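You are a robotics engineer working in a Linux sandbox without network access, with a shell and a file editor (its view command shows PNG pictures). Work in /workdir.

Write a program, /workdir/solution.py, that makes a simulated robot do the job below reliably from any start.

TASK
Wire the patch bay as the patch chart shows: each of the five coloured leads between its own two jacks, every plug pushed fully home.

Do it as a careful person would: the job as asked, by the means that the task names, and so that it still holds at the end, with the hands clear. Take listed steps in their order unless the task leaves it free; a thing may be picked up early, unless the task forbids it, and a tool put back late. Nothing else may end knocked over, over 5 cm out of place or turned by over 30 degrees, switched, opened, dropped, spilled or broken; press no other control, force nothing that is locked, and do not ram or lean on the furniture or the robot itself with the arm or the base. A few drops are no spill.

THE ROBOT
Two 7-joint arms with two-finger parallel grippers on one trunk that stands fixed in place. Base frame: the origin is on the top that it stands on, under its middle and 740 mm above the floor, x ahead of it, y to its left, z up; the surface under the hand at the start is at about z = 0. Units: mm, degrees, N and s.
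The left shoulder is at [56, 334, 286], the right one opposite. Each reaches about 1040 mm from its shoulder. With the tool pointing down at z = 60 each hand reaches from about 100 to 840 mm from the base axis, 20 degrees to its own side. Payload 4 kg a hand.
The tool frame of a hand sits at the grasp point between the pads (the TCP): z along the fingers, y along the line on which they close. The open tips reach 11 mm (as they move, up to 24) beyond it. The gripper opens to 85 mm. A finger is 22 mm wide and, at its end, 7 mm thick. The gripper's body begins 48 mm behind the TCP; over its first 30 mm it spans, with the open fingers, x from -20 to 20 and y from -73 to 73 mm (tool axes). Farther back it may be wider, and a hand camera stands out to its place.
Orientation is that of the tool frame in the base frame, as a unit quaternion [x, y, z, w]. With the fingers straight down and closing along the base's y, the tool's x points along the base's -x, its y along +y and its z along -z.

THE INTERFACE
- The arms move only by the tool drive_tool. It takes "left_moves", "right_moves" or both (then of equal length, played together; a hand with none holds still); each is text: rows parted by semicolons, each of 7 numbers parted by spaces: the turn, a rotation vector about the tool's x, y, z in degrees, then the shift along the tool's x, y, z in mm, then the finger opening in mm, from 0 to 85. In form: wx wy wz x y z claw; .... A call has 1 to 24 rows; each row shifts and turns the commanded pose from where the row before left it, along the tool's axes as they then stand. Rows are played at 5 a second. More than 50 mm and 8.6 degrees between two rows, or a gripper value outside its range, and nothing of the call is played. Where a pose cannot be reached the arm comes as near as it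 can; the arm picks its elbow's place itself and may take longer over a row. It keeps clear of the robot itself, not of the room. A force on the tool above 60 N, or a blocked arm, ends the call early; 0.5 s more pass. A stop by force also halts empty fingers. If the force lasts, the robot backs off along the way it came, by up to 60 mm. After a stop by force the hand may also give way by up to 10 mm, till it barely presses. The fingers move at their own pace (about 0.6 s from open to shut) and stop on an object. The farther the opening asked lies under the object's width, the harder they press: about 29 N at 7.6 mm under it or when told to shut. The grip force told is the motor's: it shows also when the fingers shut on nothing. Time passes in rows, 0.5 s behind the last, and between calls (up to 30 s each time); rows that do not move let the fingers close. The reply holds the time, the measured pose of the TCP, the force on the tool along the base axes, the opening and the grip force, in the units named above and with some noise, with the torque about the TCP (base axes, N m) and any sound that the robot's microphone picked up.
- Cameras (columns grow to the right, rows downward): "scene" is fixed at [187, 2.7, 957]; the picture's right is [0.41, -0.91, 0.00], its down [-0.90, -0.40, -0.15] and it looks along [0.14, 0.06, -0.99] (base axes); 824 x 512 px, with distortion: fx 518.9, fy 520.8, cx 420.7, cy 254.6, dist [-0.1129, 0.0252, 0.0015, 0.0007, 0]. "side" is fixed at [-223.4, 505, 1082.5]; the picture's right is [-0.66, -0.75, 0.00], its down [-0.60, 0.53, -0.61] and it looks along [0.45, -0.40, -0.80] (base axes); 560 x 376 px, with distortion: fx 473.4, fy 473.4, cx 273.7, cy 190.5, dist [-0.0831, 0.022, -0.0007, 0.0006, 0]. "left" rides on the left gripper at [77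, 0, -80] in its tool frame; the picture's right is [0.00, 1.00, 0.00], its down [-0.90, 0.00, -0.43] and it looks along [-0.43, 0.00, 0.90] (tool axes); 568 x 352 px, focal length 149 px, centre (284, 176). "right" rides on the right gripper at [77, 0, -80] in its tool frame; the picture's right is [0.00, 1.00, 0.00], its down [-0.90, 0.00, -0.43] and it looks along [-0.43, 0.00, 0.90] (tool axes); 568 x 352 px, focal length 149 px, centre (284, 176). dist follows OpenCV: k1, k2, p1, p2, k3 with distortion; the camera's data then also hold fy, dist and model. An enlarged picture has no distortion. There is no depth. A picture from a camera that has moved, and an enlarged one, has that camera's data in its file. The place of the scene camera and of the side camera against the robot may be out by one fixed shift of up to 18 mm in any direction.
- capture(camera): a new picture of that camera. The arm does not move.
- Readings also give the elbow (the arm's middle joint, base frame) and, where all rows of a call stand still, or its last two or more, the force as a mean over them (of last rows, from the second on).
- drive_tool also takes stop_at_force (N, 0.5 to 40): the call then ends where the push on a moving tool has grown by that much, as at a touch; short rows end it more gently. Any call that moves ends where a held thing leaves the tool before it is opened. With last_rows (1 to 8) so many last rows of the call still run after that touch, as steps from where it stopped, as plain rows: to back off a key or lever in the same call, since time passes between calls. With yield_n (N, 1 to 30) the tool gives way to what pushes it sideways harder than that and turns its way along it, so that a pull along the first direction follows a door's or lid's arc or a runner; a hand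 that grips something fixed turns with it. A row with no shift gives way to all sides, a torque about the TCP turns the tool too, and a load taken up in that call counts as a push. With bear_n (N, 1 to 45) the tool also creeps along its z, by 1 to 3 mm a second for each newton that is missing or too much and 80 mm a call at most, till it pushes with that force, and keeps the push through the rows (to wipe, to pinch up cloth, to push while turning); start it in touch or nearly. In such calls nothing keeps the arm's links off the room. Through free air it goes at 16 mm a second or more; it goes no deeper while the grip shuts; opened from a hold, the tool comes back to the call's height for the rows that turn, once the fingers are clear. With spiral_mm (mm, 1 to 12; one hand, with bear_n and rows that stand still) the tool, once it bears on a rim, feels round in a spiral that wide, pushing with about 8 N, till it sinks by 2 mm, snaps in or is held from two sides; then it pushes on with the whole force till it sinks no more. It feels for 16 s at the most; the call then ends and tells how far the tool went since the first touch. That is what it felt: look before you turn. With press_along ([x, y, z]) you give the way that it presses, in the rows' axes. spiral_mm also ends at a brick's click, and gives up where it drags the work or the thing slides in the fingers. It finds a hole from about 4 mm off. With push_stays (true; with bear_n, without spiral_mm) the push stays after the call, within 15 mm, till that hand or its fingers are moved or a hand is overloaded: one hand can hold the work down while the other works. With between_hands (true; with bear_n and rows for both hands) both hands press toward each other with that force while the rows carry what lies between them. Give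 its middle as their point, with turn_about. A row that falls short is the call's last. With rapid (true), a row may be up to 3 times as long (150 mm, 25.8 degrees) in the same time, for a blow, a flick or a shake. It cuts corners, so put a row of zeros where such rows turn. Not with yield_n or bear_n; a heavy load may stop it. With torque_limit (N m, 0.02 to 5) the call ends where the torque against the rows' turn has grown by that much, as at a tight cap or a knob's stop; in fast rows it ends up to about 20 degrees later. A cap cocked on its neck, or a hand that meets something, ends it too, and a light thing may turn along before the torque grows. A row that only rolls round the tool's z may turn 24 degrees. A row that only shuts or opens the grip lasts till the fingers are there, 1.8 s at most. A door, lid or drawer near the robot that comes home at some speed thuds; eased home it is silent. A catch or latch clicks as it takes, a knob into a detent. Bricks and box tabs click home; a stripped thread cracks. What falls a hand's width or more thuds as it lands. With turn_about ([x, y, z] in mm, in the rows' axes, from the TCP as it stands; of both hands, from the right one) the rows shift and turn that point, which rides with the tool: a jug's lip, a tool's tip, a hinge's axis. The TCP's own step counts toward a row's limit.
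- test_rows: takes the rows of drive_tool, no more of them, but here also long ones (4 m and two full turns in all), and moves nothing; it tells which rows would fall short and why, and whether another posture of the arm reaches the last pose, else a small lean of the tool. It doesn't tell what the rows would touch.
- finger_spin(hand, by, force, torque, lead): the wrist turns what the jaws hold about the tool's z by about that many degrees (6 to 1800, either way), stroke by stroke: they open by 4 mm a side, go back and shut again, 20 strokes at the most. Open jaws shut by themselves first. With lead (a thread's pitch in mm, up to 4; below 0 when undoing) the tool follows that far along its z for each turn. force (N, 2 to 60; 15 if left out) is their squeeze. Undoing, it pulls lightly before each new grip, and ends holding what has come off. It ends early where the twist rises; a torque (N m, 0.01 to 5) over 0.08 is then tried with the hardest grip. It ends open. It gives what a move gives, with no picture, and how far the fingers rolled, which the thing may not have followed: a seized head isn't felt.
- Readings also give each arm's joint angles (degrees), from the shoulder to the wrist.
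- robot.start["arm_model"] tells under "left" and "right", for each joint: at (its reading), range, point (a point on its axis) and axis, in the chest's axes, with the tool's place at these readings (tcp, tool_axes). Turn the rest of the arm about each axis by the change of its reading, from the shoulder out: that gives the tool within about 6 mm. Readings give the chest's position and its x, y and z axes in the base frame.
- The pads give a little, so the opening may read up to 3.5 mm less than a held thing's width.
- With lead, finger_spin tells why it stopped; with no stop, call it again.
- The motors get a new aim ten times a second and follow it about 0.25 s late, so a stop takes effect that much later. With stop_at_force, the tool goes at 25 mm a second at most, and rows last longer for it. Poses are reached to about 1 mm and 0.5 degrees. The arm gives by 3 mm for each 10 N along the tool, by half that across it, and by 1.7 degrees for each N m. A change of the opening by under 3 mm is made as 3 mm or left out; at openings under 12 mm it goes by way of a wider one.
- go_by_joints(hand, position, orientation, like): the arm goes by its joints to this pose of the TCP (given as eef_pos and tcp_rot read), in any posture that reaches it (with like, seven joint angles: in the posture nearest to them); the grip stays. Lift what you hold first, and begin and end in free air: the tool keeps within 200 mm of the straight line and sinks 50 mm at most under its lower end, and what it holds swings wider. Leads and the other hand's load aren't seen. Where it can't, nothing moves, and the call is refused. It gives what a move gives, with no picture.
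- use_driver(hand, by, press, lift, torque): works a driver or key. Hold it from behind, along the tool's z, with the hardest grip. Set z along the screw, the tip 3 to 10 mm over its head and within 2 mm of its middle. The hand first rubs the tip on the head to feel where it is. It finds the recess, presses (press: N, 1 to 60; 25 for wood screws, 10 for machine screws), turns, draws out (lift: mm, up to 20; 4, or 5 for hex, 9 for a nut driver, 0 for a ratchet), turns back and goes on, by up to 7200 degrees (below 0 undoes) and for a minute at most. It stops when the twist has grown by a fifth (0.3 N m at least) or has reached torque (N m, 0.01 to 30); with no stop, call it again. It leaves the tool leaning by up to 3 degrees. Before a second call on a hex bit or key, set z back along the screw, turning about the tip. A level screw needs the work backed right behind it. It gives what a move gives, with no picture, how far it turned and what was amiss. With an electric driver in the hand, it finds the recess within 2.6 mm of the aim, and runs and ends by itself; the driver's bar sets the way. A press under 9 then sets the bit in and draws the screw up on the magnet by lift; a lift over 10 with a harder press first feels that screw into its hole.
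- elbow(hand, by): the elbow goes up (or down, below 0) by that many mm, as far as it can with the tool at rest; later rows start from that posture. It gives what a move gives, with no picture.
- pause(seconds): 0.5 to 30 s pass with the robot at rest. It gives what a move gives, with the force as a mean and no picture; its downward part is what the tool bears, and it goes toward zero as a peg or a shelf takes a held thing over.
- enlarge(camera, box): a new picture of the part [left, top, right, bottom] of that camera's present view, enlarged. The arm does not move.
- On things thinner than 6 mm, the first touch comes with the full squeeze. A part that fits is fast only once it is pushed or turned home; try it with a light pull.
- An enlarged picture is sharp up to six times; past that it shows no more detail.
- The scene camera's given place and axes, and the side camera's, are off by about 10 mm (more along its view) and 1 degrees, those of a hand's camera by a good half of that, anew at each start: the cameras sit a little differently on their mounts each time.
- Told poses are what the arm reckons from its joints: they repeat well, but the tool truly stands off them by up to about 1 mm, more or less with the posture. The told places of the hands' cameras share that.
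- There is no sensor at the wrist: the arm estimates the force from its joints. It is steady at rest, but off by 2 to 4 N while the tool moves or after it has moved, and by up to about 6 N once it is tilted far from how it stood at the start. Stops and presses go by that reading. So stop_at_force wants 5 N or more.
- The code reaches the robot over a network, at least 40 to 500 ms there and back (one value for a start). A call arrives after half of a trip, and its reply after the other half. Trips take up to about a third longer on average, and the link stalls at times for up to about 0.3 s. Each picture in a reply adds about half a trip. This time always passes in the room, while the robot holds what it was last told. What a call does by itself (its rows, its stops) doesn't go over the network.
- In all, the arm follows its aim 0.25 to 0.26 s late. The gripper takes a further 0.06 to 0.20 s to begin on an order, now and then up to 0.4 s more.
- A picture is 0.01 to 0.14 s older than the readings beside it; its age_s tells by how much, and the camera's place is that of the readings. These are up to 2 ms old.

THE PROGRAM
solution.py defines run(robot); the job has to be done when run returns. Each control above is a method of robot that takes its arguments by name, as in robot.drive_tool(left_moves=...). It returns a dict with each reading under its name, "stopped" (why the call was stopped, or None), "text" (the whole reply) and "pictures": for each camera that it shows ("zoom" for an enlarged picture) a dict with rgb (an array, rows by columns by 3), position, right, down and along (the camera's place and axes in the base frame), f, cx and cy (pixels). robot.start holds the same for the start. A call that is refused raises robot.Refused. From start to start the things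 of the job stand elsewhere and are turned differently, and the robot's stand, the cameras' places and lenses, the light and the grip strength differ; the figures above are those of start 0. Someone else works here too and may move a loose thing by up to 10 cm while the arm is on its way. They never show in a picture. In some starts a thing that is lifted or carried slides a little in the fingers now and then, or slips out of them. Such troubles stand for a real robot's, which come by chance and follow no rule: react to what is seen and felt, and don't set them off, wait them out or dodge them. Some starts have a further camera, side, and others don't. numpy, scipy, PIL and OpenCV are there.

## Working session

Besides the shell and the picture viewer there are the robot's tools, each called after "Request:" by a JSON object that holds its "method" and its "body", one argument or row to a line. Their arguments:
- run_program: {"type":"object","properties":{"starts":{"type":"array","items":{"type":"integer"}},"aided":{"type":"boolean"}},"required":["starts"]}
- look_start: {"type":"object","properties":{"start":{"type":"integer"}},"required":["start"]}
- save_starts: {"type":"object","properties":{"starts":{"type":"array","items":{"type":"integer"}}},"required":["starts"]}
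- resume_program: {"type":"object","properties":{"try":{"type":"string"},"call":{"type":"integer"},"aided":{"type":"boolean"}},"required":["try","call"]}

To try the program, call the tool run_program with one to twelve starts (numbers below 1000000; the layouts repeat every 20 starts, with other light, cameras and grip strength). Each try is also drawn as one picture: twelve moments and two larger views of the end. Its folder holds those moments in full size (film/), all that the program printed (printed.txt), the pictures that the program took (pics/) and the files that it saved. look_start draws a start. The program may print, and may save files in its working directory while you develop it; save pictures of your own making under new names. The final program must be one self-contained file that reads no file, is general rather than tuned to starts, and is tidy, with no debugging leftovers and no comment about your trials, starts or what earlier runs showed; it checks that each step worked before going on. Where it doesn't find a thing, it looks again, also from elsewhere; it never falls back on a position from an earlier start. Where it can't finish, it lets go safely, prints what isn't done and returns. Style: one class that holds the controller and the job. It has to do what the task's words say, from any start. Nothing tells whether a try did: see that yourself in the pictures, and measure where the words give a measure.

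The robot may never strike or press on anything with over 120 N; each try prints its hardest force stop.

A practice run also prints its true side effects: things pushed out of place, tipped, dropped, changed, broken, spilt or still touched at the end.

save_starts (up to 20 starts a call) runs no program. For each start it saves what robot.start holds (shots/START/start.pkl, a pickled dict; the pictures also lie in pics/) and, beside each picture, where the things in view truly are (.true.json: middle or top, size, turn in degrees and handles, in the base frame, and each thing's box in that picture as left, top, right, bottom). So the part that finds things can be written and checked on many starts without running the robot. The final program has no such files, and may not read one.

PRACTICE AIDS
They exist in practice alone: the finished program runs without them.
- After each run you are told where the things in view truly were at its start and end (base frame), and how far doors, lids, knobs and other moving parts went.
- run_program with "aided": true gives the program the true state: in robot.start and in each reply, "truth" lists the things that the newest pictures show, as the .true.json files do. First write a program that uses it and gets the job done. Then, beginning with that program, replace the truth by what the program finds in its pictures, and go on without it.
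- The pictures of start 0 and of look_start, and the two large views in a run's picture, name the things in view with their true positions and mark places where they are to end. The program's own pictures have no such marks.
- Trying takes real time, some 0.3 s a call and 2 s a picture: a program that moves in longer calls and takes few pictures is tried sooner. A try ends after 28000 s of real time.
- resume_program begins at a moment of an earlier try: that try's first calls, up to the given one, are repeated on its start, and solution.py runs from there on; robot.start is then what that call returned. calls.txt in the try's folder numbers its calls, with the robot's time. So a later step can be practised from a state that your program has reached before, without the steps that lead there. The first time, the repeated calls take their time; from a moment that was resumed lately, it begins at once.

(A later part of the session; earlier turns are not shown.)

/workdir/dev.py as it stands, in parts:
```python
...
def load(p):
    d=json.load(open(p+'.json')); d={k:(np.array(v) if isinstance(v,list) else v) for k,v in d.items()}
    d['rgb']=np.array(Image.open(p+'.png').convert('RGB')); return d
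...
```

```bash
cd /workdir; cat src/d_see.py
```

```text
    # ------------------------------------------------------------ pictures

    def corrected(self, picture, mount):
        """The picture with its camera's place and axes set right by a mount's shift and turn."""
        axes = np.column_stack([picture["right"], picture["down"], picture["along"]])
        right, down, along = (axes @ Rotation.from_rotvec(mount[3:], degrees=True).as_matrix()).T
        return dict(picture, position=picture["position"] + axes @ mount[:3], right=right, down=down, along=along)

    def told_camera(self, hand):
        """The hand's camera as it stands now, from its place on the tool at the start."""
        start = self.robot.start
        first = start["pictures"][hand]
        place, axes = self.tool(hand)
        turn = axes @ Rotation.from_quat(start[hand + "_tcp_rot"]).as_matrix().T
        return dict(first, position=place + turn @ (first["position"] - start[hand + "_eef_pos"]),
                    **{axis: turn @ first[axis] for axis in ("right", "down", "along")})

    def photograph(self, hand, points, radius):
        """An enlarged picture of these points and of what lies within the radius round them."""
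        mount = self.mounts.get(hand, np.zeros(6))
        camera = self.corrected(self.told_camera(hand), mount)
        around = np.reshape(points, (-1, 1, 3)) + radius * np.array(
            [camera["right"], -camera["right"], camera["down"], -camera["down"]])
        pixels = project(camera, around.reshape(-1, 3))
        size = np.array(camera["rgb"].shape[1::-1], float)
        low, high = np.clip(pixels.min(0), 0, size), np.clip(pixels.max(0), 0, size)
        half = size / 2 * np.clip(((high - low) / size).max(), 1 / 6, 1)
        middle = np.clip((low + high) / 2, half, size - half)
        box = [int(x) for x in np.rint(np.r_[middle - half, middle + half])]
        told = self.ask("enlarge", camera=hand, box=box)["pictures"]["zoom"]
        return dict(self.corrected(told, mount), cast=self.casts.get(hand))

    def views_of(self, hand, target, distance, slants=(0.0, 20.0, 35.0), sweep=0.0):
        """Options that hold the hand's camera this far from a target and then sweep it sideways."""
        options = []
        for heading in self.stance(hand)[3] + np.arange(-180.0, 180.0, 22.5):
            for slant in slants:
                stance = stance_with(CAMERA_AT + [0, 0, distance], target, heading, slant)
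                route = side_steps(stance, sweep)
                if self.route_clearance(hand, route) > 10:
                    options.append({"route": route, "cost": slant / 30 + self.loop_cost(stance[None])[0]})
        return options

    def fresh_view(self, hand, options, seen_from):
        """Goes to the view that differs most from the last few, and adds it to them; False if there is none."""
        for option in options if seen_from else ():
            apart = Rotation.from_matrix(axes_of(option["route"][0])) * Rotation.concatenate(seen_from[-4:]).inv()
            option["cost"] = -np.minimum(np.degrees(apart.magnitude()), 100).min() / 15
        plan = self.choose(hand, options)
        if plan:
            self.begin(plan)
            seen_from.append(Rotation.from_matrix(self.tool(hand)[1]))
        return bool(plan)

    def search(self, score, start, spread, rounds=12, count=200):
        """Climbs a score by random trials in a narrowing cloud; the best trial and its score."""
        best, cloud = np.array(start, float), np.diag(np.square(spread, dtype=float))
        for _ in range(rounds):
            trials = self.random.multivariate_normal(best, cloud, count)
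            trials[0] = best
            scores = score(trials)
            order = np.argsort(-scores)
            steps = trials[order[:count // 8]] - best
            best, cloud = trials[order[0]], 0.25 * cloud + 0.6 * steps.T @ steps / len(steps)
        return best, scores[order[0]]

    # ------------------------------------------------------------ the bay

    @staticmethod
    def ring_map(grey, step):
        """How much each pixel of a top view looks like the middle of a jack, from -1 to 1."""
        reach = int(11 / step)
        radius = np.hypot(*np.mgrid[-reach:reach + 1, -reach:reach + 1]) * step
        ring = (ramp(radius, 2.7, 4.3) * ramp(radius, 8.8, 7.2)).astype(np.float32)
        seen = cv2.erode((grey > 0).astype(np.float32), np.ones(radius.shape))
        return np.pad(cv2.matchTemplate(grey, ring, cv2.TM_CCOEFF_NORMED), reach) * seen

    def find_bay(self, picture, middle, half):
        """The bay's x, y and heading from its grid of jacks, the share of them that show, and the grid's scale.

        Where an end of the grid is hidden, so that it fits in two places, the one nearer the middle counts.
        """
        step = 1.5
        points = grid(np.add(half, 114), step) + np.r_[middle, BAY_TOP]
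        rings = ramp(self.ring_map(sample(picture, log_grey(picture), points), step), 0.35, 0.75)
        rings = cv2.GaussianBlur(cv2.dilate(rings, np.ones((3, 3))), (0, 0), 0.7)
        edge, (rows, cols) = int(114 / step), rings.shape
        doubt = 0.05 * ramp(np.linalg.norm(points[edge:-edge, edge:-edge, :2] - middle, axis=-1), 12, 30)
        best = (None, -1.0, 1.0)
        for heading in np.arange(-200.0, -20.0, 1.5):
            for scale in (0.92, 0.96, 1.0, 1.04, 1.08):
                offsets = np.rint(scale * JACKS @ turned(heading).T / step).astype(int)
                total = sum(rings[edge + j:rows - edge + j, edge + i:cols - edge + i] for i, j, _ in offsets)
                _, share, _, (col, row) = cv2.minMaxLoc(total / len(JACKS) - doubt)
                if share > best[1]:
                    best = (np.r_[points[row + edge, col + edge, :2], heading], share, scale)
        return best

    def ring_sightings(self, picture, bay, scale):
        """The jacks that show plainly in a picture, and their pixels."""
        step, axes = 0.33, turned(bay[2])
        marks, pixels = [], []
        for jack in JACKS:
            middle = np.r_[bay[:2], BAY_TOP] + scale * axes @ jack
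            grey = sample(picture, log_grey(picture), middle + scale * grid((19, 19), step) @ axes.T)
            quality, offset = self.peak(self.ring_map(grey, step))
            if quality > 0.7 and grey.min() > 0:
                marks.append(jack)
                pixels.append(project(picture, middle + scale * axes @ np.r_[offset * step, 0]))
        return np.reshape(marks, (-1, 3)), np.reshape(pixels, (-1, 2))

    @staticmethod
    def peak(match):
        """The height of a map's peak and its place from the map's middle, to a part of a pixel."""
        _, height, _, (col, row) = cv2.minMaxLoc(match)
        if not (0 < row < match.shape[0] - 1 and 0 < col < match.shape[1] - 1):
            return 0.0, np.zeros(2)
        lines = np.array([match[row, col - 1:col + 2], match[row - 1:row + 2, col]])
        fine = (lines[:, 2] - lines[:, 0]) / np.maximum(4 * lines[:, 1] - 2 * lines[:, 0] - 2 * lines[:, 2], 1e-9)
        return height, [col, row] + fine - (np.array(match.shape[::-1]) - 1) / 2

    @staticmethod
    def top_points(pose, marks):
        """Marks of the bay's top in the base frame, for a pose of x, y, heading, rise and two tilts."""
        tilt = Rotation.from_rotvec([pose[4], pose[5], 0], degrees=True).as_matrix()
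        return np.r_[pose[:2], BAY_TOP + pose[3]] + marks @ (turned(pose[2]) @ tilt).T

    def calibrate(self, hand):
        """Looks at the jacks from several sides and works out how the hand's camera sits on its mount."""
        sightings, seen_from = [], []
        for count in range(12):
            distance, slants = (230.0, (-40.0, -30.0)) if count % 2 else (290.0, (0.0, 20.0, 35.0))
            if not self.fresh_view(hand, self.views_of(hand, self.on_bay(np.zeros(3)), distance, slants), seen_from):
                continue
            for radius in (60.0, 170.0):
                picture = self.photograph(hand, self.on_bay(JACKS), radius)
                bay, share, scale = self.find_bay(picture, self.bay[:2], (130, 130))
                if share > 0.6:
                    self.bay = bay
                    marks, pixels = self.ring_sightings(picture, bay, scale)
                    sightings += [(picture, marks, pixels)] * (len(marks) >= 6)
                    break
            if len(sightings) >= 6 and self.fit_mount(hand, sightings[-6:], 0.1 + 0.07 * count):
                return True
        return False

    def fit_mount(self, hand, sightings, allowed):
        """Fits the camera's mount and the bay's pose to sightings of the jacks; False if one is off by more pixels."""
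        def misses(x):
            return [(project(self.corrected(picture, x[:6]), self.top_points(x[6:], marks)) - pixels).ravel()
                    for picture, marks, pixels in sightings]

        def misfit(x):
            return np.r_[np.concatenate(misses(x)), x[:3] / 20, x[3:6] / 3, x[9] / 1.5, x[10:] / 0.5]

        x = least_squares(misfit, np.r_[np.zeros(6), self.bay, np.zeros(3)], loss="soft_l1").x
        sightings = [(picture, *self.ring_sightings(self.corrected(picture, x[:6]), x[6:9], 1.0))
                     for picture, _, _ in sightings]
        x = least_squares(misfit, x, loss="soft_l1", f_scale=0.5).x
        if any(len(miss) < 8 or np.abs(miss).mean() > allowed for miss in misses(x)):
            return False
        self.mounts[hand], self.bay = x[:6], x[6:9]
        pictures = [self.corrected(picture, x[:6]) for picture, _, _ in sightings]
        self.learn_top(hand, pictures, self.top_points(x[6:], TOP_SPOTS))
        return True

    def learn_top(self, hand, pictures, points):
        """Notes the camera's cast on the bay's grey top and, the first time, the print on that top."""
        colours = np.vstack([sample(picture, picture["rgb"], points[::8, ::8]).reshape(-1, 3) for picture in pictures])
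        self.casts[hand] = np.median(log_hue(colours[colours.max(1) > 0])[:2], 1)
        if self.print_map is None:
            details = [fine_detail(sample(picture, log_grey(picture), points), 4 / MAP_STEP) for picture in pictures]
            self.print_map = np.mean(details, 0).astype(np.float32)

    def match_top(self, picture, known, corner, bay, reach, shrink):
        """How well a known piece of the bay's top, from this corner on, fits a picture near a pose; and the best shift."""
        step = MAP_STEP * shrink
        known = cv2.GaussianBlur(known, (0, 0), shrink / 2)[::shrink, ::shrink]
        border = int(reach / step)
        rows, cols = np.mgrid[-border:known.shape[0] + border, -border:known.shape[1] + border] * step
        points = self.top_points(np.r_[bay, 0, 0, 0], corner + np.stack([cols, rows, 0 * rows], -1))
        grey = cv2.GaussianBlur(log_grey(picture), (0, 0), shrink / 3)
        seen = fine_detail(sample(picture, grey, points), 4 / step)
        energy = cv2.matchTemplate(seen * seen, np.ones_like(known), cv2.TM_CCORR)
        own = np.sum(known * known)
        quality, offset = self.peak(cv2.matchTemplate(seen, known, cv2.TM_CCORR) / np.sqrt(own * np.maximum(energy, own)))
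        return quality, (turned(bay[2]) @ np.r_[offset * step, 0])

    def best_match(self, picture, reach, most_turn, turn_step):
        """The pose round the bay's last in which its print fits a picture best, and how well.

        What repeats from jack to jack counts less, so that a shift by one jack fits plainly worse.
        """
        phases = np.arange(self.print_map.shape[1]) % round(JACK_PITCH / MAP_STEP)
        repeats = np.column_stack([self.print_map[:, phases == phase].mean(1) for phase in np.unique(phases)])
        known = self.print_map - 0.6 * repeats[:, phases]
        poses = self.bay + np.outer(np.arange(-most_turn, most_turn + 0.1, turn_step), UP)
        qualities, shifts = zip(*(self.match_top(picture, known, TOP_SPOTS[0, 0], pose, reach, 3) for pose in poses))
        best = 1 + int(np.argmax(qualities[1:-1]))
        before, high, after = qualities[best - 1:best + 2]
        turn = turn_step * np.clip((after - before) / max(4 * high - 2 * before - 2 * after, 1e-6), -1, 1)
        return poses[best] + shifts[best] + turn * UP, high

    def track_bay(self, picture, least=0.13):
        """Brings the bay's pose up to date from a picture; False if it doesn't show.

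        A faint fit will do where it was last seen; elsewhere the fit has to be plain and better.
        """
        near, quality = self.best_match(picture, 9, 5, 1.0)
        far, better = self.best_match(picture, 140, 9 if quality > 0.36 else 90, 1.5)
        if better > max(quality + 0.07, 1.5 * quality, 0.25, least):
            self.bay = far
        elif quality > least:
            self.bay = near
        else:
            return False
        return True

    def look_for_bay(self, hand):
        """Checks on the bay from where the hand is, far round its last pose if need be; whether it shows."""
        camera = self.told_camera(hand)
        sights = unit(self.on_bay(JACKS) - camera["position"])
        if np.mean((sights[:, 2] < -0.5) & (sights @ camera["along"] > 0.6)) < 0.5:
            return False
        return self.track_bay(self.photograph(hand, self.on_bay(JACKS), 130.0), least=0.18)

    def jack_places(self, picture):
        """Where the jacks are, in height too, from how the pieces of the bay's print lie in a picture."""
        marks, pixels, size = [], [], int(32 / MAP_STEP)
        for row, col in product(*(range(0, count - size + 1, size // 2) for count in self.print_map.shape)):
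            piece, spots = (each[row:row + size, col:col + size] for each in (self.print_map, TOP_SPOTS))
            if np.square(piece).mean() > 0.08:
                quality, shift = self.match_top(picture, piece, spots[0, 0], self.bay, 4, 1)
                if quality > 0.6:
                    marks.append(np.average(spots.reshape(-1, 3), 0, np.square(piece).ravel()))
                    pixels.append(project(picture, self.on_bay(marks[-1]) + shift))
        marks, pixels = np.reshape(marks, (-1, 3)), np.reshape(pixels, (-1, 2))

        def misfit(pose):
            return np.r_[(project(picture, self.top_points(pose, marks)) - pixels).ravel(),
                         (pose[:3] - self.bay) / [4, 4, 2], pose[3] / 1.5, pose[4:] / 0.3]

        pose = least_squares(misfit, np.r_[self.bay, 0, 0, 0], loss="soft_l1", f_scale=0.5).x
        return self.top_points(pose, JACKS)

    # ------------------------------------------------------------ the chart

    @staticmethod
    def on_chart(charts, spots):
        """Spots of the chart's face, counted from the middle of its diagram, for a batch of chart poses."""
        up_face = spots[:, 1] + CHART_PANEL_AT
        local = np.column_stack([spots[:, 0], up_face * np.sin(CHART_LEAN), up_face * np.cos(CHART_LEAN)])
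        return (charts * [1, 1, 0])[:, None] + local @ turned(charts[:, 2]).transpose(0, 2, 1)

    def find_chart(self, pictures):
        """The chart's x, y and heading, from its dark diagram on the pale card, and how plainly it shows."""
        along = np.linspace(-0.9, 0.9, 8)
        rim = np.vstack([[(t, s) for t in along for s in (-1, 1)], [(s, t) for t in along[1:-1] for s in (-1, 1)]])
        normals = np.where(np.abs(rim) == 1, rim, 0)
        dark = [rim * CHART_PANEL_HALF - normals * inset for inset in (3, 8)]
        pale = [rim * CHART_PANEL_HALF + normals * [wide, high] for wide, high in ((4, 3), (30, 5), (65, 4))]
        greys = [cv2.GaussianBlur(log_grey(picture), (0, 0), 1.0) for picture in pictures]

        def score(charts):
            total = 0.0
            for picture, grey in zip(pictures, greys):
                inside = sample(picture, grey, self.on_chart(charts, np.vstack(dark))).reshape(len(charts), 2, -1)
                outside = sample(picture, grey, self.on_chart(charts, np.vstack(pale))).reshape(len(charts), 3, -1)
                contrast = ramp(outside[:, :, None] - inside[:, None], 0.1, 0.8) * (inside[:, None] > 0)
                total = total + contrast.mean((1, 2, 3))
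            return total / len(pictures)

        aside, behind, turn = np.meshgrid(np.arange(-260, 261, 20), np.arange(90, 350, 6), np.arange(-21, 22, 6))
        places = self.on_bay(np.stack([aside, behind, 0 * turn], -1).reshape(-1, 3))
        charts = np.column_stack([places[:, :2], self.bay[2] + turn.ravel()])
        starts = charts[np.argsort(-score(charts))[:4]]
        return max((self.search(score, start, [8, 8, 3]) for start in starts), key=lambda found: found[1])

    def read_chart(self, picture):
        """Each colour's two jacks, from the dots of the diagram; None if they don't read plainly."""
        spots = (CHART_DOTS[:, None] + grid((3, 3), 1.5)[..., :2].reshape(-1, 2)).reshape(-1, 2)
        colours = sample(picture, picture["rgb"], self.on_chart(self.chart[None], spots)).reshape(len(JACKS), -1, 3)
        red, blue, light = log_hue(np.median(colours, 1), picture["cast"])
        names = list(HUES)
        hues = np.array([HUES[name] for name in names for _ in range(2)])
        cost = np.hypot(red[:, None] - hues[:, 0], blue[:, None] - hues[:, 1])
        whites = [name == "white" for name in names for _ in range(2)]
        cost[:, whites] += (light.max() - light)[:, None]
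        dots, slots = linear_sum_assignment(cost)
        if cost[dots, slots].max() > 0.55:
            return None
        return {name: sorted(dots[slots // 2 == k].tolist()) for k, name in enumerate(names)}
```

Request:
{"method": "run_program", "body": {
  "starts": [141,145,147,149,150,151,152,154,156,160,168,177],
  "aided": false
}}

```text
start 141: the program ran to its end; ended at 1025 s after 351 calls; force stops 0; side effects: none; picture: runs/052_start141/film.png
truly, at the start (base frame, mm): red patch lead middle [521.0, 441.0, 3.0]; red plug middle [476.0, 532.0, 7.0], turned -172.0 degrees; red plug middle [437.0, 526.0, 7.0], turned -172.0 degrees; yellow patch lead middle [305.0, 82.0, 3.0]; yellow plug middle [218.0, 167.0, 7.0], turned -125.0 degrees; yellow plug middle [195.0, 135.0, 7.0], turned -125.0 degrees; blue patch lead middle [218.0, 52.0, 3.0]; blue plug middle [122.0, 127.0, 7.0], turned -118.0 degrees; blue plug middle [103.0, 91.0, 7.0], turned -118.0 degrees; green patch lead middle [533.0, 132.0, 3.0]; green plug middle [428.0, 69.0, 7.0], turned -49.0 degrees; green plug middle [455.0, 39.0, 7.0], turned -49.0 degrees; white patch lead middle [545.0, 294.0, 3.0]; white plug middle [524.0, 414.0, 7.0], turned -161.0 degrees; white plug middle [486.0, 401.0, 7.0], turned -159.0 degrees; patch chart middle [574.0, -30.0, 133.0], turned -134.0 degrees
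truly, at the end (base frame, mm): red patch lead middle [412.0, 259.0, 97.0]; red plug middle [319.0, 225.0, 60.0], turned 170.0 degrees; red plug middle [456.0, 313.0, 60.0], turned 138.0 degrees; yellow patch lead middle [337.0, 267.0, 129.0]; yellow plug middle [330.0, 164.0, 60.0], turned 66.0 degrees; yellow plug middle [420.0, 344.0, 60.0], turned -161.0 degrees; blue patch lead middle [343.0, 267.0, 106.0]; blue plug middle [406.0, 253.0, 60.0], turned 39.0 degrees; blue plug middle [394.0, 314.0, 60.0], turned -162.0 degrees; green patch lead middle [428.0, 239.0, 106.0]; green plug middle [369.0, 284.0, 60.0], turned -179.0 degrees; green plug middle [381.0, 223.0, 60.0], turned 9.0 degrees; white patch lead middle [393.0, 208.0, 94.0]; white plug middle [431.0, 283.0, 60.0], turned -152.0 degrees; white plug middle [294.0, 195.0, 60.0], turned 17.0 degrees

start 145: the program ran to its end; ended at 1256 s after 418 calls; force stops 0; side effects: none; picture: runs/052_start145/film.png
truly, at the start (base frame, mm): red patch lead middle [610.0, 525.0, 9.0]; red plug middle [540.0, 623.0, 7.0], turned -132.0 degrees; red plug middle [513.0, 594.0, 7.0], turned -132.0 degrees; yellow patch lead middle [353.0, 129.0, 3.0]; yellow plug middle [289.0, 233.0, 7.0], turned -139.0 degrees; yellow plug middle [259.0, 206.0, 7.0], turned -139.0 degrees; blue patch lead middle [319.0, 31.0, 3.0]; blue plug middle [261.0, 138.0, 7.0], turned -142.0 degrees; blue plug middle [230.0, 114.0, 7.0], turned -142.0 degrees; green patch lead middle [596.0, 292.0, 3.0]; green plug middle [500.0, 218.0, 7.0], turned -43.0 degrees; green plug middle [529.0, 191.0, 7.0], turned -43.0 degrees; white patch lead middle [694.0, 463.0, 3.0]; white plug middle [587.0,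 522.0, 7.0], turned -110.0 degrees; white plug middle [574.0, 485.0, 7.0], turned -110.0 degrees; patch bay middle [415.0, 342.0, 27.0], turned -132.0 degrees
truly, at the end (base frame, mm): red patch lead middle [434.0, 313.0, 91.0]; red plug middle [499.0, 391.0, 60.0], turned 37.0 degrees; red plug middle [356.0, 312.0, 60.0], turned -159.0 degrees; yellow patch lead middle [415.0, 342.0, 161.0]; yellow plug middle [464.0, 424.0, 60.0], turned -134.0 degrees; yellow plug middle [364.0, 250.0, 60.0], turned 14.0 degrees; blue patch lead middle [499.0, 369.0, 117.0]; blue plug middle [437.0, 396.0, 60.0], turned -161.0 degrees; blue plug middle [445.0, 335.0, 60.0], turned 25.0 degrees; green patch lead middle [473.0, 341.0, 125.0]; green plug middle [410.0, 368.0, 60.0], turned -155.0 degrees; green plug middle [418.0, 307.0, 60.0], turned 23.0 degrees; white patch lead middle [399.0, 338.0, 82.0]; white plug middle [472.0, 363.0, 60.0], turned 109.0 degrees; white plug middle [329.0, 283.0, 60.0], turned 61.0 degrees

start 147: the program ran to its end; ended at 964 s after 339 calls; force stops 0; side effects: none; picture: runs/052_start147/film.png
truly, at the start (base frame, mm): red patch lead middle [539.0, 453.0, 3.0]; red plug middle [481.0, 556.0, 7.0], turned -150.0 degrees; red plug middle [446.0, 536.0, 7.0], turned -150.0 degrees; yellow patch lead middle [213.0, 90.0, 7.0]; yellow plug middle [170.0, 205.0, 7.0], turned -150.0 degrees; yellow plug middle [132.0, 181.0, 7.0], turned -150.0 degrees; blue patch lead middle [183.0, 92.0, 3.0]; blue plug middle [79.0, 155.0, 7.0], turned -110.0 degrees; blue plug middle [64.0, 117.0, 7.0], turned -114.0 degrees; green patch lead middle [496.0, 160.0, 3.0]; green plug middle [395.0, 92.0, 7.0],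 turned -47.0 degrees; green plug middle [422.0, 63.0, 7.0], turned -47.0 degrees; white patch lead middle [584.0, 352.0, 3.0]; white plug middle [501.0, 441.0, 7.0], turned -128.0 degrees; white plug middle [476.0, 410.0, 7.0], turned -128.0 degrees; patch chart middle [528.0, -39.0, 133.0], turned -128.0 degrees
truly, at the end (base frame, mm): red patch lead middle [419.0, 211.0, 98.0]; red plug middle [476.0, 275.0, 60.0], turned 177.0 degrees; red plug middle [326.0, 212.0, 60.0], turned 67.0 degrees; yellow patch lead middle [355.0, 245.0, 142.0]; yellow plug middle [327.0, 150.0, 60.0], turned 13.0 degrees; yellow plug middle [446.0, 312.0, 60.0], turned -170.0 degrees; blue patch lead middle [368.0, 262.0, 149.0]; blue plug middle [416.0, 287.0, 60.0], turned -108.0 degrees; blue plug middle [417.0, 225.0, 60.0], turned 28.0 degrees; green patch lead middle [333.0, 232.0, 91.0]; green plug middle [387.0, 200.0, 60.0], turned -44.0 degrees; green plug middle [386.0, 262.0, 60.0], turned 175.0 degrees; white patch lead middle [390.0, 180.0, 84.0]; white plug middle [447.0, 250.0, 60.0], turned -177.0 degrees; white plug middle [296.0, 187.0, 60.0], turned -3.0 degrees; patch chart middle [528.0, -39.0, 133.0], turned -128.0 degrees

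start 149: the program ran to its end; ended at 934 s after 323 calls; force stops 0; side effects: none; picture: runs/052_start149/film.png
truly, at the start (base frame, mm): red patch lead middle [294.0, 308.0, 3.0]; red plug middle [182.0, 351.0, 7.0], turned -106.0 degrees; red plug middle [171.0, 313.0, 7.0], turned -106.0 degrees; yellow patch lead middle [310.0, -143.0, 3.0]; yellow plug middle [188.0, -133.0, 7.0], turned -85.0 degrees; yellow plug middle [191.0, -173.0, 7.0], turned -85.0 degrees; blue patch lead middle [426.0, -225.0, 3.0]; blue plug middle [306.0, -218.0, 7.0], turned -74.0 degrees; blue plug middle [317.0, -256.0, 7.0], turned -74.0 degrees; green patch lead middle [387.0, 144.0, 3.0]; green plug middle [411.0, 21.0, 7.0], turned 19.0 degrees; green plug middle [442.0, 39.0, 7.0], turned 17.0 degrees; white patch lead middle [412.0, 191.0, 5.0]; white plug middle [312.0, 268.0, 7.0], turned -120.0 degrees; white plug middle [299.0, 227.0, 7.0], turned -119.0 degrees; patch chart middle [587.0, -69.0, 133.0], turned -90.0 degrees
truly, at the end (base frame, mm): red patch lead middle [194.0, 65.0, 128.0]; red plug middle [271.0, 129.0, 60.0], turned -50.0 degrees; red plug middle [220.0, -26.0, 60.0], turned 37.0 degrees; yellow patch lead middle [221.0, 20.0, 130.0]; yellow plug middle [267.0, -66.0, 60.0], turned 122.0 degrees; yellow plug middle [223.0, 130.0, 60.0], turned -95.0 degrees; blue patch lead middle [187.0, 51.0, 121.0]; blue plug middle [269.0, 51.0, 60.0], turned 77.0 degrees; blue plug middle [222.0, 91.0, 60.0], turned -157.0 degrees; green patch lead middle [188.0, 15.0, 122.0]; green plug middle [269.0, 12.0, 60.0], turned 32.0 degrees; green plug middle [222.0, 52.0, 60.0], turned 138.0 degrees; white patch lead middle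 [218.0, 16.0, 162.0]; white plug middle [270.0, 90.0, 60.0], turned 111.0 degrees; white plug middle [219.0, -65.0, 60.0], turned -18.0 degrees

start 150: the program ran to its end; ended at 1179 s after 434 calls; force stops 0; side effects: none; picture: runs/052_start150/film.png
truly, at the start (base frame, mm): red patch lead middle [408.0, 343.0, 3.0]; red plug middle [287.0, 359.0, 7.0], turned -88.0 degrees; red plug middle [288.0, 319.0, 7.0], turned -88.0 degrees; yellow patch lead middle [273.0, -88.0, 3.0]; yellow plug middle [152.0, -74.0, 7.0], turned -87.0 degrees; yellow plug middle [154.0, -114.0, 7.0], turned -87.0 degrees; blue patch lead middle [324.0, -189.0, 3.0]; blue plug middle [203.0, -182.0, 7.0], turned -84.0 degrees; blue plug middle [207.0, -222.0, 7.0], turned -84.0 degrees; green patch lead middle [431.0, 74.0, 3.0]; green plug middle [411.0, -47.0, 7.0], turned 0.0 degrees; green plug middle [451.0, -47.0, 7.0], turned 0.0 degrees; white patch lead middle [427.0, 240.0, 3.0]; white plug middle [324.0, 264.0, 7.0], turned -94.0 degrees; white plug middle [320.0, 224.0, 7.0], turned -94.0 degrees; patch chart middle [573.0, 102.0, 133.0], turned -90.0 degrees
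truly, at the end (base frame, mm): red patch lead middle [353.0, 31.0, 91.0]; red plug middle [326.0, 128.0, 60.0], turned 174.0 degrees; red plug middle [286.0, -31.0, 60.0], turned -38.0 degrees; yellow patch lead middle [279.0, 12.0, 95.0]; yellow plug middle [336.0, -67.0, 60.0], turned 17.0 degrees; yellow plug middle [278.0, 125.0, 60.0], turned -104.0 degrees; blue patch lead middle [338.0, 116.0, 134.0]; blue plug middle [280.0, 86.0, 60.0], turned -83.0 degrees; blue plug middle [330.0, 50.0, 60.0], turned 40.0 degrees; green patch lead middle [343.0, 65.0, 83.0]; green plug middle [282.0, 47.0, 60.0], turned -131.0 degrees; green plug middle [332.0, 11.0, 60.0], turned 33.0 degrees; white patch lead middle [360.0, 5.0, 90.0]; white plug middle [328.0, 89.0, 60.0], turned -174.0 degrees; white plug middle [288.0, -70.0, 60.0], turned 28.0 degrees

start 151: the program ran to its end; ended at 1267 s after 459 calls; force stops 0; side effects: none; picture: runs/052_start151/film.png
truly, at the start (base frame, mm): red patch lead middle [661.0, 556.0, 3.0]; red plug middle [562.0, 626.0, 7.0], turned -115.0 degrees; red plug middle [544.0, 590.0, 7.0], turned -115.0 degrees; yellow patch lead middle [402.0, 97.0, 3.0]; yellow plug middle [331.0, 192.0, 7.0], turned -133.0 degrees; yellow plug middle [304.0, 164.0, 7.0], turned -133.0 degrees; blue patch lead middle [261.0, 196.0, 3.0]; blue plug middle [206.0, 305.0, 7.0], turned -125.0 degrees; blue plug middle [183.0, 273.0, 7.0], turned -125.0 degrees; green patch lead middle [603.0, 297.0, 3.0]; green plug middle [491.0, 248.0, 7.0], turned -57.0 degrees; green plug middle [513.0, 215.0, 7.0], turned -57.0 degrees; white patch lead middle [723.0, 371.0, 3.0]; white plug middle [622.0, 439.0, 7.0],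 turned -114.0 degrees; white plug middle [606.0, 403.0, 7.0], turned -114.0 degrees; patch bay middle [409.0, 346.0, 27.0], turned -136.0 degrees
truly, at the end (base frame, mm): red patch lead middle [435.0, 311.0, 95.0]; red plug middle [496.0, 396.0, 60.0], turned 44.0 degrees; red plug middle [350.0, 323.0, 60.0], turned -169.0 degrees; yellow patch lead middle [365.0, 360.0, 120.0]; yellow plug middle [355.0, 261.0, 60.0], turned 50.0 degrees; yellow plug middle [463.0, 430.0, 60.0], turned -173.0 degrees; blue patch lead middle [401.0, 372.0, 87.0]; blue plug middle [440.0, 342.0, 60.0], turned -106.0 degrees; blue plug middle [435.0, 404.0, 60.0], turned -172.0 degrees; green patch lead middle [466.0, 355.0, 121.0]; green plug middle [407.0, 377.0, 60.0], turned -136.0 degrees; green plug middle [412.0, 315.0, 60.0], turned 38.0 degrees; white patch lead middle [406.0, 311.0, 92.0]; white plug middle [468.0, 369.0, 60.0], turned 76.0 degrees; white plug middle [322.0, 296.0, 60.0], turned 55.0 degrees; patch bay middle [409.0, 346.0, 27.0], turned -136.0 degrees

start 152: the program ran to its end; ended at 1014 s after 346 calls; force stops 0; side effects: none; picture: runs/052_start152/film.png
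truly, at the start (base frame, mm): red patch lead middle [380.0, 349.0, 3.0]; red plug middle [258.0, 346.0, 7.0], turned -79.0 degrees; red plug middle [266.0, 306.0, 7.0], turned -79.0 degrees; yellow patch lead middle [251.0, -124.0, 3.0]; yellow plug middle [138.0, -82.0, 7.0], turned -83.0 degrees; yellow plug middle [143.0, -122.0, 7.0], turned -83.0 degrees; blue patch lead middle [280.0, -283.0, 3.0]; blue plug middle [177.0, -219.0, 7.0], turned -112.0 degrees; blue plug middle [162.0, -256.0, 7.0], turned -112.0 degrees; green patch lead middle [434.0, 95.0, 3.0]; green plug middle [394.0, -20.0, 7.0], turned -10.0 degrees; green plug middle [434.0, -27.0, 7.0], turned -10.0 degrees; white patch lead middle [290.0, 221.0, 3.0]; white plug middle [172.0, 253.0, 7.0], turned -96.0 degrees; white plug middle [168.0, 213.0, 7.0], turned -96.0 degrees; patch chart middle [598.0, -30.0, 133.0], turned -96.0 degrees
truly, at the end (base frame, mm): red patch lead middle [226.0, 70.0, 139.0]; red plug middle [247.0, -20.0, 60.0], turned -27.0 degrees; red plug middle [290.0, 137.0, 60.0], turned 138.0 degrees; yellow patch lead middle [224.0, 25.0, 106.0]; yellow plug middle [296.0, -58.0, 60.0], turned -110.0 degrees; yellow plug middle [242.0, 135.0, 60.0], turned 151.0 degrees; blue patch lead middle [221.0, 42.0, 100.0]; blue plug middle [292.0, 59.0, 60.0], turned 80.0 degrees; blue plug middle [243.0, 96.0, 60.0], turned -130.0 degrees; green patch lead middle [222.0, 23.0, 90.0]; green plug middle [293.0, 20.0, 60.0], turned -81.0 degrees; green plug middle [244.0, 58.0, 60.0], turned 124.0 degrees; white patch lead middle [223.0, 29.0, 94.0]; white plug middle [248.0, -60.0, 60.0], turned 34.0 degrees; white plug middle [291.0, 98.0, 60.0], turned -112.0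 degrees

start 154: the program ran to its end; ended at 1131 s after 347 calls; force stops 0; side effects: none; picture: runs/052_start154/film.png
truly, at the start (base frame, mm): red patch lead middle [360.0, 321.0, 3.0]; red plug middle [239.0, 337.0, 7.0], turned -88.0 degrees; red plug middle [241.0, 297.0, 7.0], turned -88.0 degrees; yellow patch lead middle [363.0, -154.0, 3.0]; yellow plug middle [242.0, -139.0, 7.0], turned -88.0 degrees; yellow plug middle [243.0, -179.0, 7.0], turned -88.0 degrees; blue patch lead middle [366.0, -239.0, 3.0]; blue plug middle [246.0, -223.0, 7.0], turned -88.0 degrees; blue plug middle [247.0, -263.0, 7.0], turned -88.0 degrees; green patch lead middle [446.0, 89.0, 3.0]; green plug middle [407.0, -26.0, 7.0], turned -9.0 degrees; green plug middle [446.0, -33.0, 7.0], turned -9.0 degrees; white patch lead middle [350.0, 257.0, 3.0]; white plug middle [228.0, 255.0, 7.0], turned -80.0 degrees; white plug middle [235.0, 216.0, 7.0], turned -80.0 degrees; patch chart middle [584.0, -17.0, 133.0], turned -93.0 degrees
truly, at the end (base frame, mm): red patch lead middle [190.0, 67.0, 121.0]; red plug middle [229.0, -19.0, 60.0], turned -30.0 degrees; red plug middle [255.0, 142.0, 60.0], turned 139.0 degrees; yellow patch lead middle [284.0, 57.0, 95.0]; yellow plug middle [208.0, 135.0, 60.0], turned -155.0 degrees; yellow plug middle [282.0, -51.0, 60.0], turned 17.0 degrees; blue patch lead middle [217.0, 125.0, 94.0]; blue plug middle [213.0, 97.0, 60.0], turned 23.0 degrees; blue plug middle [266.0, 65.0, 60.0], turned -153.0 degrees; green patch lead middle [203.0, -2.0, 118.0]; green plug middle [271.0, 26.0, 60.0], turned 116.0 degrees; green plug middle [218.0, 58.0, 60.0], turned -133.0 degrees; white patch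 lead middle [235.0, 18.0, 165.0]; white plug middle [260.0, 103.0, 60.0], turned 113.0 degrees; white plug middle [234.0, -58.0, 60.0], turned -97.0 degrees

start 156: the program ran to its end; ended at 1206 s after 383 calls; force stops 0; side effects: none; picture: runs/052_start156/film.png
truly, at the start (base frame, mm): red patch lead middle [402.0, 354.0, 3.0]; red plug middle [280.0, 361.0, 7.0], turned -84.0 degrees; red plug middle [285.0, 321.0, 7.0], turned -84.0 degrees; yellow patch lead middle [233.0, -109.0, 3.0]; yellow plug middle [111.0, -107.0, 7.0], turned -81.0 degrees; yellow plug middle [117.0, -147.0, 7.0], turned -82.0 degrees; blue patch lead middle [416.0, -313.0, 3.0]; blue plug middle [328.0, -228.0, 7.0], turned -125.0 degrees; blue plug middle [306.0, -261.0, 7.0], turned -125.0 degrees; green patch lead middle [453.0, 53.0, 3.0]; green plug middle [388.0, -47.0, 7.0], turned -30.0 degrees; green plug middle [423.0, -67.0, 7.0], turned -30.0 degrees; white patch lead middle [426.0, 237.0, 3.0]; white plug middle [324.0, 282.0, 7.0], turned -83.0 degrees; white plug middle [329.0, 242.0, 7.0], turned -83.0 degrees; patch chart middle [585.0, 111.0, 133.0], turned -89.0 degrees
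truly, at the end (base frame, mm): red patch lead middle [237.0, 55.0, 128.0]; red plug middle [272.0, -29.0, 60.0], turned -51.0 degrees; red plug middle [291.0, 133.0, 60.0], turned 165.0 degrees; yellow patch lead middle [237.0, 27.0, 106.0]; yellow plug middle [244.0, 124.0, 60.0], turned -180.0 degrees; yellow plug middle [326.0, -59.0, 60.0], turned -117.0 degrees; blue patch lead middle [288.0, 126.0, 88.0]; blue plug middle [251.0, 86.0, 60.0], turned -116.0 degrees; blue plug middle [305.0, 56.0, 60.0], turned 45.0 degrees; green patch lead middle [264.0, -19.0, 90.0]; green plug middle [312.0, 18.0, 60.0], turned 134.0 degrees; green plug middle [258.0, 47.0, 60.0], turned -60.0 degrees; white patch lead middle [252.0, 2.0, 97.0]; white plug middle [279.0, -68.0, 60.0], turned -90.0 degrees; white plug middle [298.0, 94.0, 60.0], turned 173.0 degrees

start 160: the program ran to its end; ended at 1247 s after 440 calls; force stops 0; side effects: none; picture: runs/052_start160/film.png
truly, at the start (base frame, mm): red patch lead middle [389.0, 319.0, 3.0]; red plug middle [269.0, 342.0, 7.0], turned -91.0 degrees; red plug middle [268.0, 302.0, 7.0], turned -91.0 degrees; yellow patch lead middle [241.0, -40.0, 3.0]; yellow plug middle [135.0, -101.0, 7.0], turned -51.0 degrees; yellow plug middle [161.0, -132.0, 7.0], turned -52.0 degrees; blue patch lead middle [388.0, -239.0, 3.0]; blue plug middle [269.0, -214.0, 7.0], turned -92.0 degrees; blue plug middle [268.0, -254.0, 7.0], turned -92.0 degrees; green patch lead middle [419.0, 118.0, 3.0]; green plug middle [399.0, -3.0, 7.0], turned 0.0 degrees; green plug middle [439.0, -2.0, 7.0], turned 0.0 degrees; white patch lead middle [228.0, 190.0, 3.0]; white plug middle [172.0, 159.0, 7.0],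 turned -108.0 degrees; white plug middle [159.0, 121.0, 7.0], turned -108.0 degrees; patch chart middle [609.0, -27.0, 133.0], turned -89.0 degrees
truly, at the end (base frame, mm): red patch lead middle [255.0, 69.0, 108.0]; red plug middle [279.0, -22.0, 60.0], turned 1.0 degrees; red plug middle [332.0, 132.0, 60.0], turned 156.0 degrees; yellow patch lead middle [328.0, 31.0, 121.0]; yellow plug middle [284.0, 134.0, 60.0], turned 100.0 degrees; yellow plug middle [326.0, -63.0, 60.0], turned 125.0 degrees; blue patch lead middle [285.0, 31.0, 115.0]; blue plug middle [330.0, 54.0, 60.0], turned -149.0 degrees; blue plug middle [283.0, 94.0, 60.0], turned 74.0 degrees; green patch lead middle [258.0, 14.0, 93.0]; green plug middle [328.0, 15.0, 60.0], turned -71.0 degrees; green plug middle [282.0, 56.0, 60.0], turned 144.0 degrees; white patch lead middle [264.0, 21.0, 106.0]; white plug middle [278.0, -62.0, 60.0], turned 19.0 degrees; white plug middle [331.0, 93.0, 60.0], turned -78.0 degrees

start 168: the program ran to its end; ended at 1392 s after 437 calls; force stops 0; side effects: none; picture: runs/052_start168/film.png
truly, at the start (base frame, mm): red patch lead middle [511.0, 418.0, 3.0]; red plug middle [462.0, 529.0, 7.0], turned -146.0 degrees; red plug middle [428.0, 507.0, 7.0], turned -146.0 degrees; yellow patch lead middle [268.0, 207.0, 3.0]; yellow plug middle [163.0, 269.0, 7.0], turned -111.0 degrees; yellow plug middle [148.0, 232.0, 7.0], turned -112.0 degrees; blue patch lead middle [191.0, 16.0, 3.0]; blue plug middle [138.0, 125.0, 7.0], turned -145.0 degrees; blue plug middle [106.0, 102.0, 7.0], turned -145.0 degrees; green patch lead middle [481.0, 166.0, 3.0]; green plug middle [382.0, 95.0, 7.0], turned -45.0 degrees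; green plug middle [410.0, 67.0, 7.0], turned -45.0 degrees; white patch lead middle [418.0, 394.0, 4.0]; white plug middle [322.0, 430.0, 7.0], turned -126.0 degrees; white plug middle [299.0, 398.0, 7.0], turned -126.0 degrees; patch chart middle [527.0, -20.0, 133.0], turned -131.0 degrees
truly, at the end (base frame, mm): red patch lead middle [412.0, 219.0, 97.0]; red plug middle [470.0, 291.0, 60.0], turned -171.0 degrees; red plug middle [322.0, 223.0, 60.0], turned 52.0 degrees; yellow patch lead middle [412.0, 241.0, 125.0]; yellow plug middle [438.0, 327.0, 60.0], turned -88.0 degrees; yellow plug middle [325.0, 161.0, 60.0], turned 43.0 degrees; blue patch lead middle [350.0, 259.0, 120.0]; blue plug middle [412.0, 239.0, 60.0], turned 51.0 degrees; blue plug middle [409.0, 301.0, 60.0], turned 160.0 degrees; green patch lead middle [331.0, 219.0, 111.0]; green plug middle [383.0, 213.0, 60.0], turned -33.0 degrees; green plug middle [380.0, 275.0, 60.0], turned -165.0 degrees; white patch lead middle [390.0, 191.0, 88.0]; white plug middle [293.0, 197.0, 60.0], turned 135.0 degrees; white plug middle [441.0, 265.0, 60.0], turned -174.0 degrees; patch chart middle [527.0, -20.0, 133.0], turned -131.0 degrees

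start 177: the program ran to its end; ended at 1604 s after 540 calls; force stops 0; side effects: none; picture: runs/052_start177/film.png
truly, at the start (base frame, mm): red patch lead middle [386.0, 382.0, 3.0]; red plug middle [264.0, 387.0, 7.0], turned -83.0 degrees; red plug middle [269.0, 347.0, 7.0], turned -83.0 degrees; yellow patch lead middle [212.0, 72.0, 3.0]; yellow plug middle [100.0, 22.0, 7.0], turned -59.0 degrees; yellow plug middle [124.0, -11.0, 7.0], turned -56.0 degrees; blue patch lead middle [274.0, -134.0, 3.0]; blue plug middle [154.0, -155.0, 7.0], turned -71.0 degrees; blue plug middle [168.0, -192.0, 7.0], turned -71.0 degrees; green patch lead middle [359.0, 103.0, 3.0]; green plug middle [370.0, -18.0, 7.0], turned 15.0 degrees; green plug middle [409.0, -8.0, 7.0], turned 15.0 degrees; white patch lead middle [202.0, 137.0, 4.0]; white plug middle [87.0, 179.0, 7.0], turned -101.0 degrees; white plug middle [79.0, 139.0, 7.0], turned -100.0 degrees; patch chart middle [543.0, 148.0, 133.0], turned -89.0 degrees
truly, at the end (base frame, mm): red patch lead middle [219.0, 120.0, 104.0]; red plug middle [250.0, 33.0, 60.0], turned -16.0 degrees; red plug middle [288.0, 192.0, 60.0], turned 170.0 degrees; yellow patch lead middle [225.0, 78.0, 128.0]; yellow plug middle [301.0, -3.0, 60.0], turned 50.0 degrees; yellow plug middle [240.0, 189.0, 60.0], turned -179.0 degrees; blue patch lead middle [267.0, 172.0, 101.0]; blue plug middle [242.0, 150.0, 60.0], turned -89.0 degrees; blue plug middle [293.0, 114.0, 60.0], turned 100.0 degrees; green patch lead middle [330.0, 104.0, 117.0]; green plug middle [245.0, 111.0, 60.0], turned -143.0 degrees; green plug middle [296.0, 75.0, 60.0], turned -99.0 degrees; white patch lead middle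 [249.0, 92.0, 128.0]; white plug middle [291.0, 153.0, 60.0], turned -98.0 degrees; white plug middle [253.0, -6.0, 60.0], turned -40.0 degrees
```

```bash
cd /workdir; cp solution.py solution_final_052.py; ls runs/052_start141 runs/052_start141/film | head -60; for d in runs/052_*; do echo $d $(wc -c < $d/printed.txt); done; ls shots/0 shots/0/pics; python - <<'EOF'
import json,glob
for n in range(20):
    out=None
    for f in glob.glob(f'shots/{n}/**/*.true.json',recursive=True):
        t=json.load(open(f))
        items=t if isinstance(t,list) else t.get('things',t)
        for it in items:
            if it['name']=='patch bay': out=(it.get('centre'),it.get('yaw'))
    print(n,out)
EOF
```

```text
runs/052_start141:
calls.txt
film
film.png
pics
printed.txt
solution.py

runs/052_start141/film:
00_0s.png
01_35s.png
02_83s.png
03_115s.png
04_156s.png
05_228s.png
06_317s.png
07_399s.png
08_523s.png
09_651s.png
10_914s.png
11_1025s.png
runs/052_start141 0
runs/052_start145 0
runs/052_start147 0
runs/052_start149 0
runs/052_start150 0
runs/052_start151 0
runs/052_start152 0
runs/052_start154 0
runs/052_start156 0
runs/052_start160 0
runs/052_start168 0
runs/052_start177 0
shots/0:
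pics
start.pkl

shots/0/pics:
000_left.json
000_left.png
000_left.true.json
000_right.json
000_right.png
000_right.true.json
000_scene.json
000_scene.png
000_scene.true.json
000_side.json
000_side.png
000_side.true.json
0 None
1 None
2 ([373.0, 272.0, 27.0], -134.0)
3 None
4 None
5 ([415.0, 342.0, 27.0], -132.0)
6 None
7 None
8 None
9 None
10 ([312.0, 38.0, 27.0], -86.0)
11 None
12 None
13 ([383.0, 243.0, 27.0], -131.0)
14 None
15 None
16 None
17 None
18 None
19 None
```

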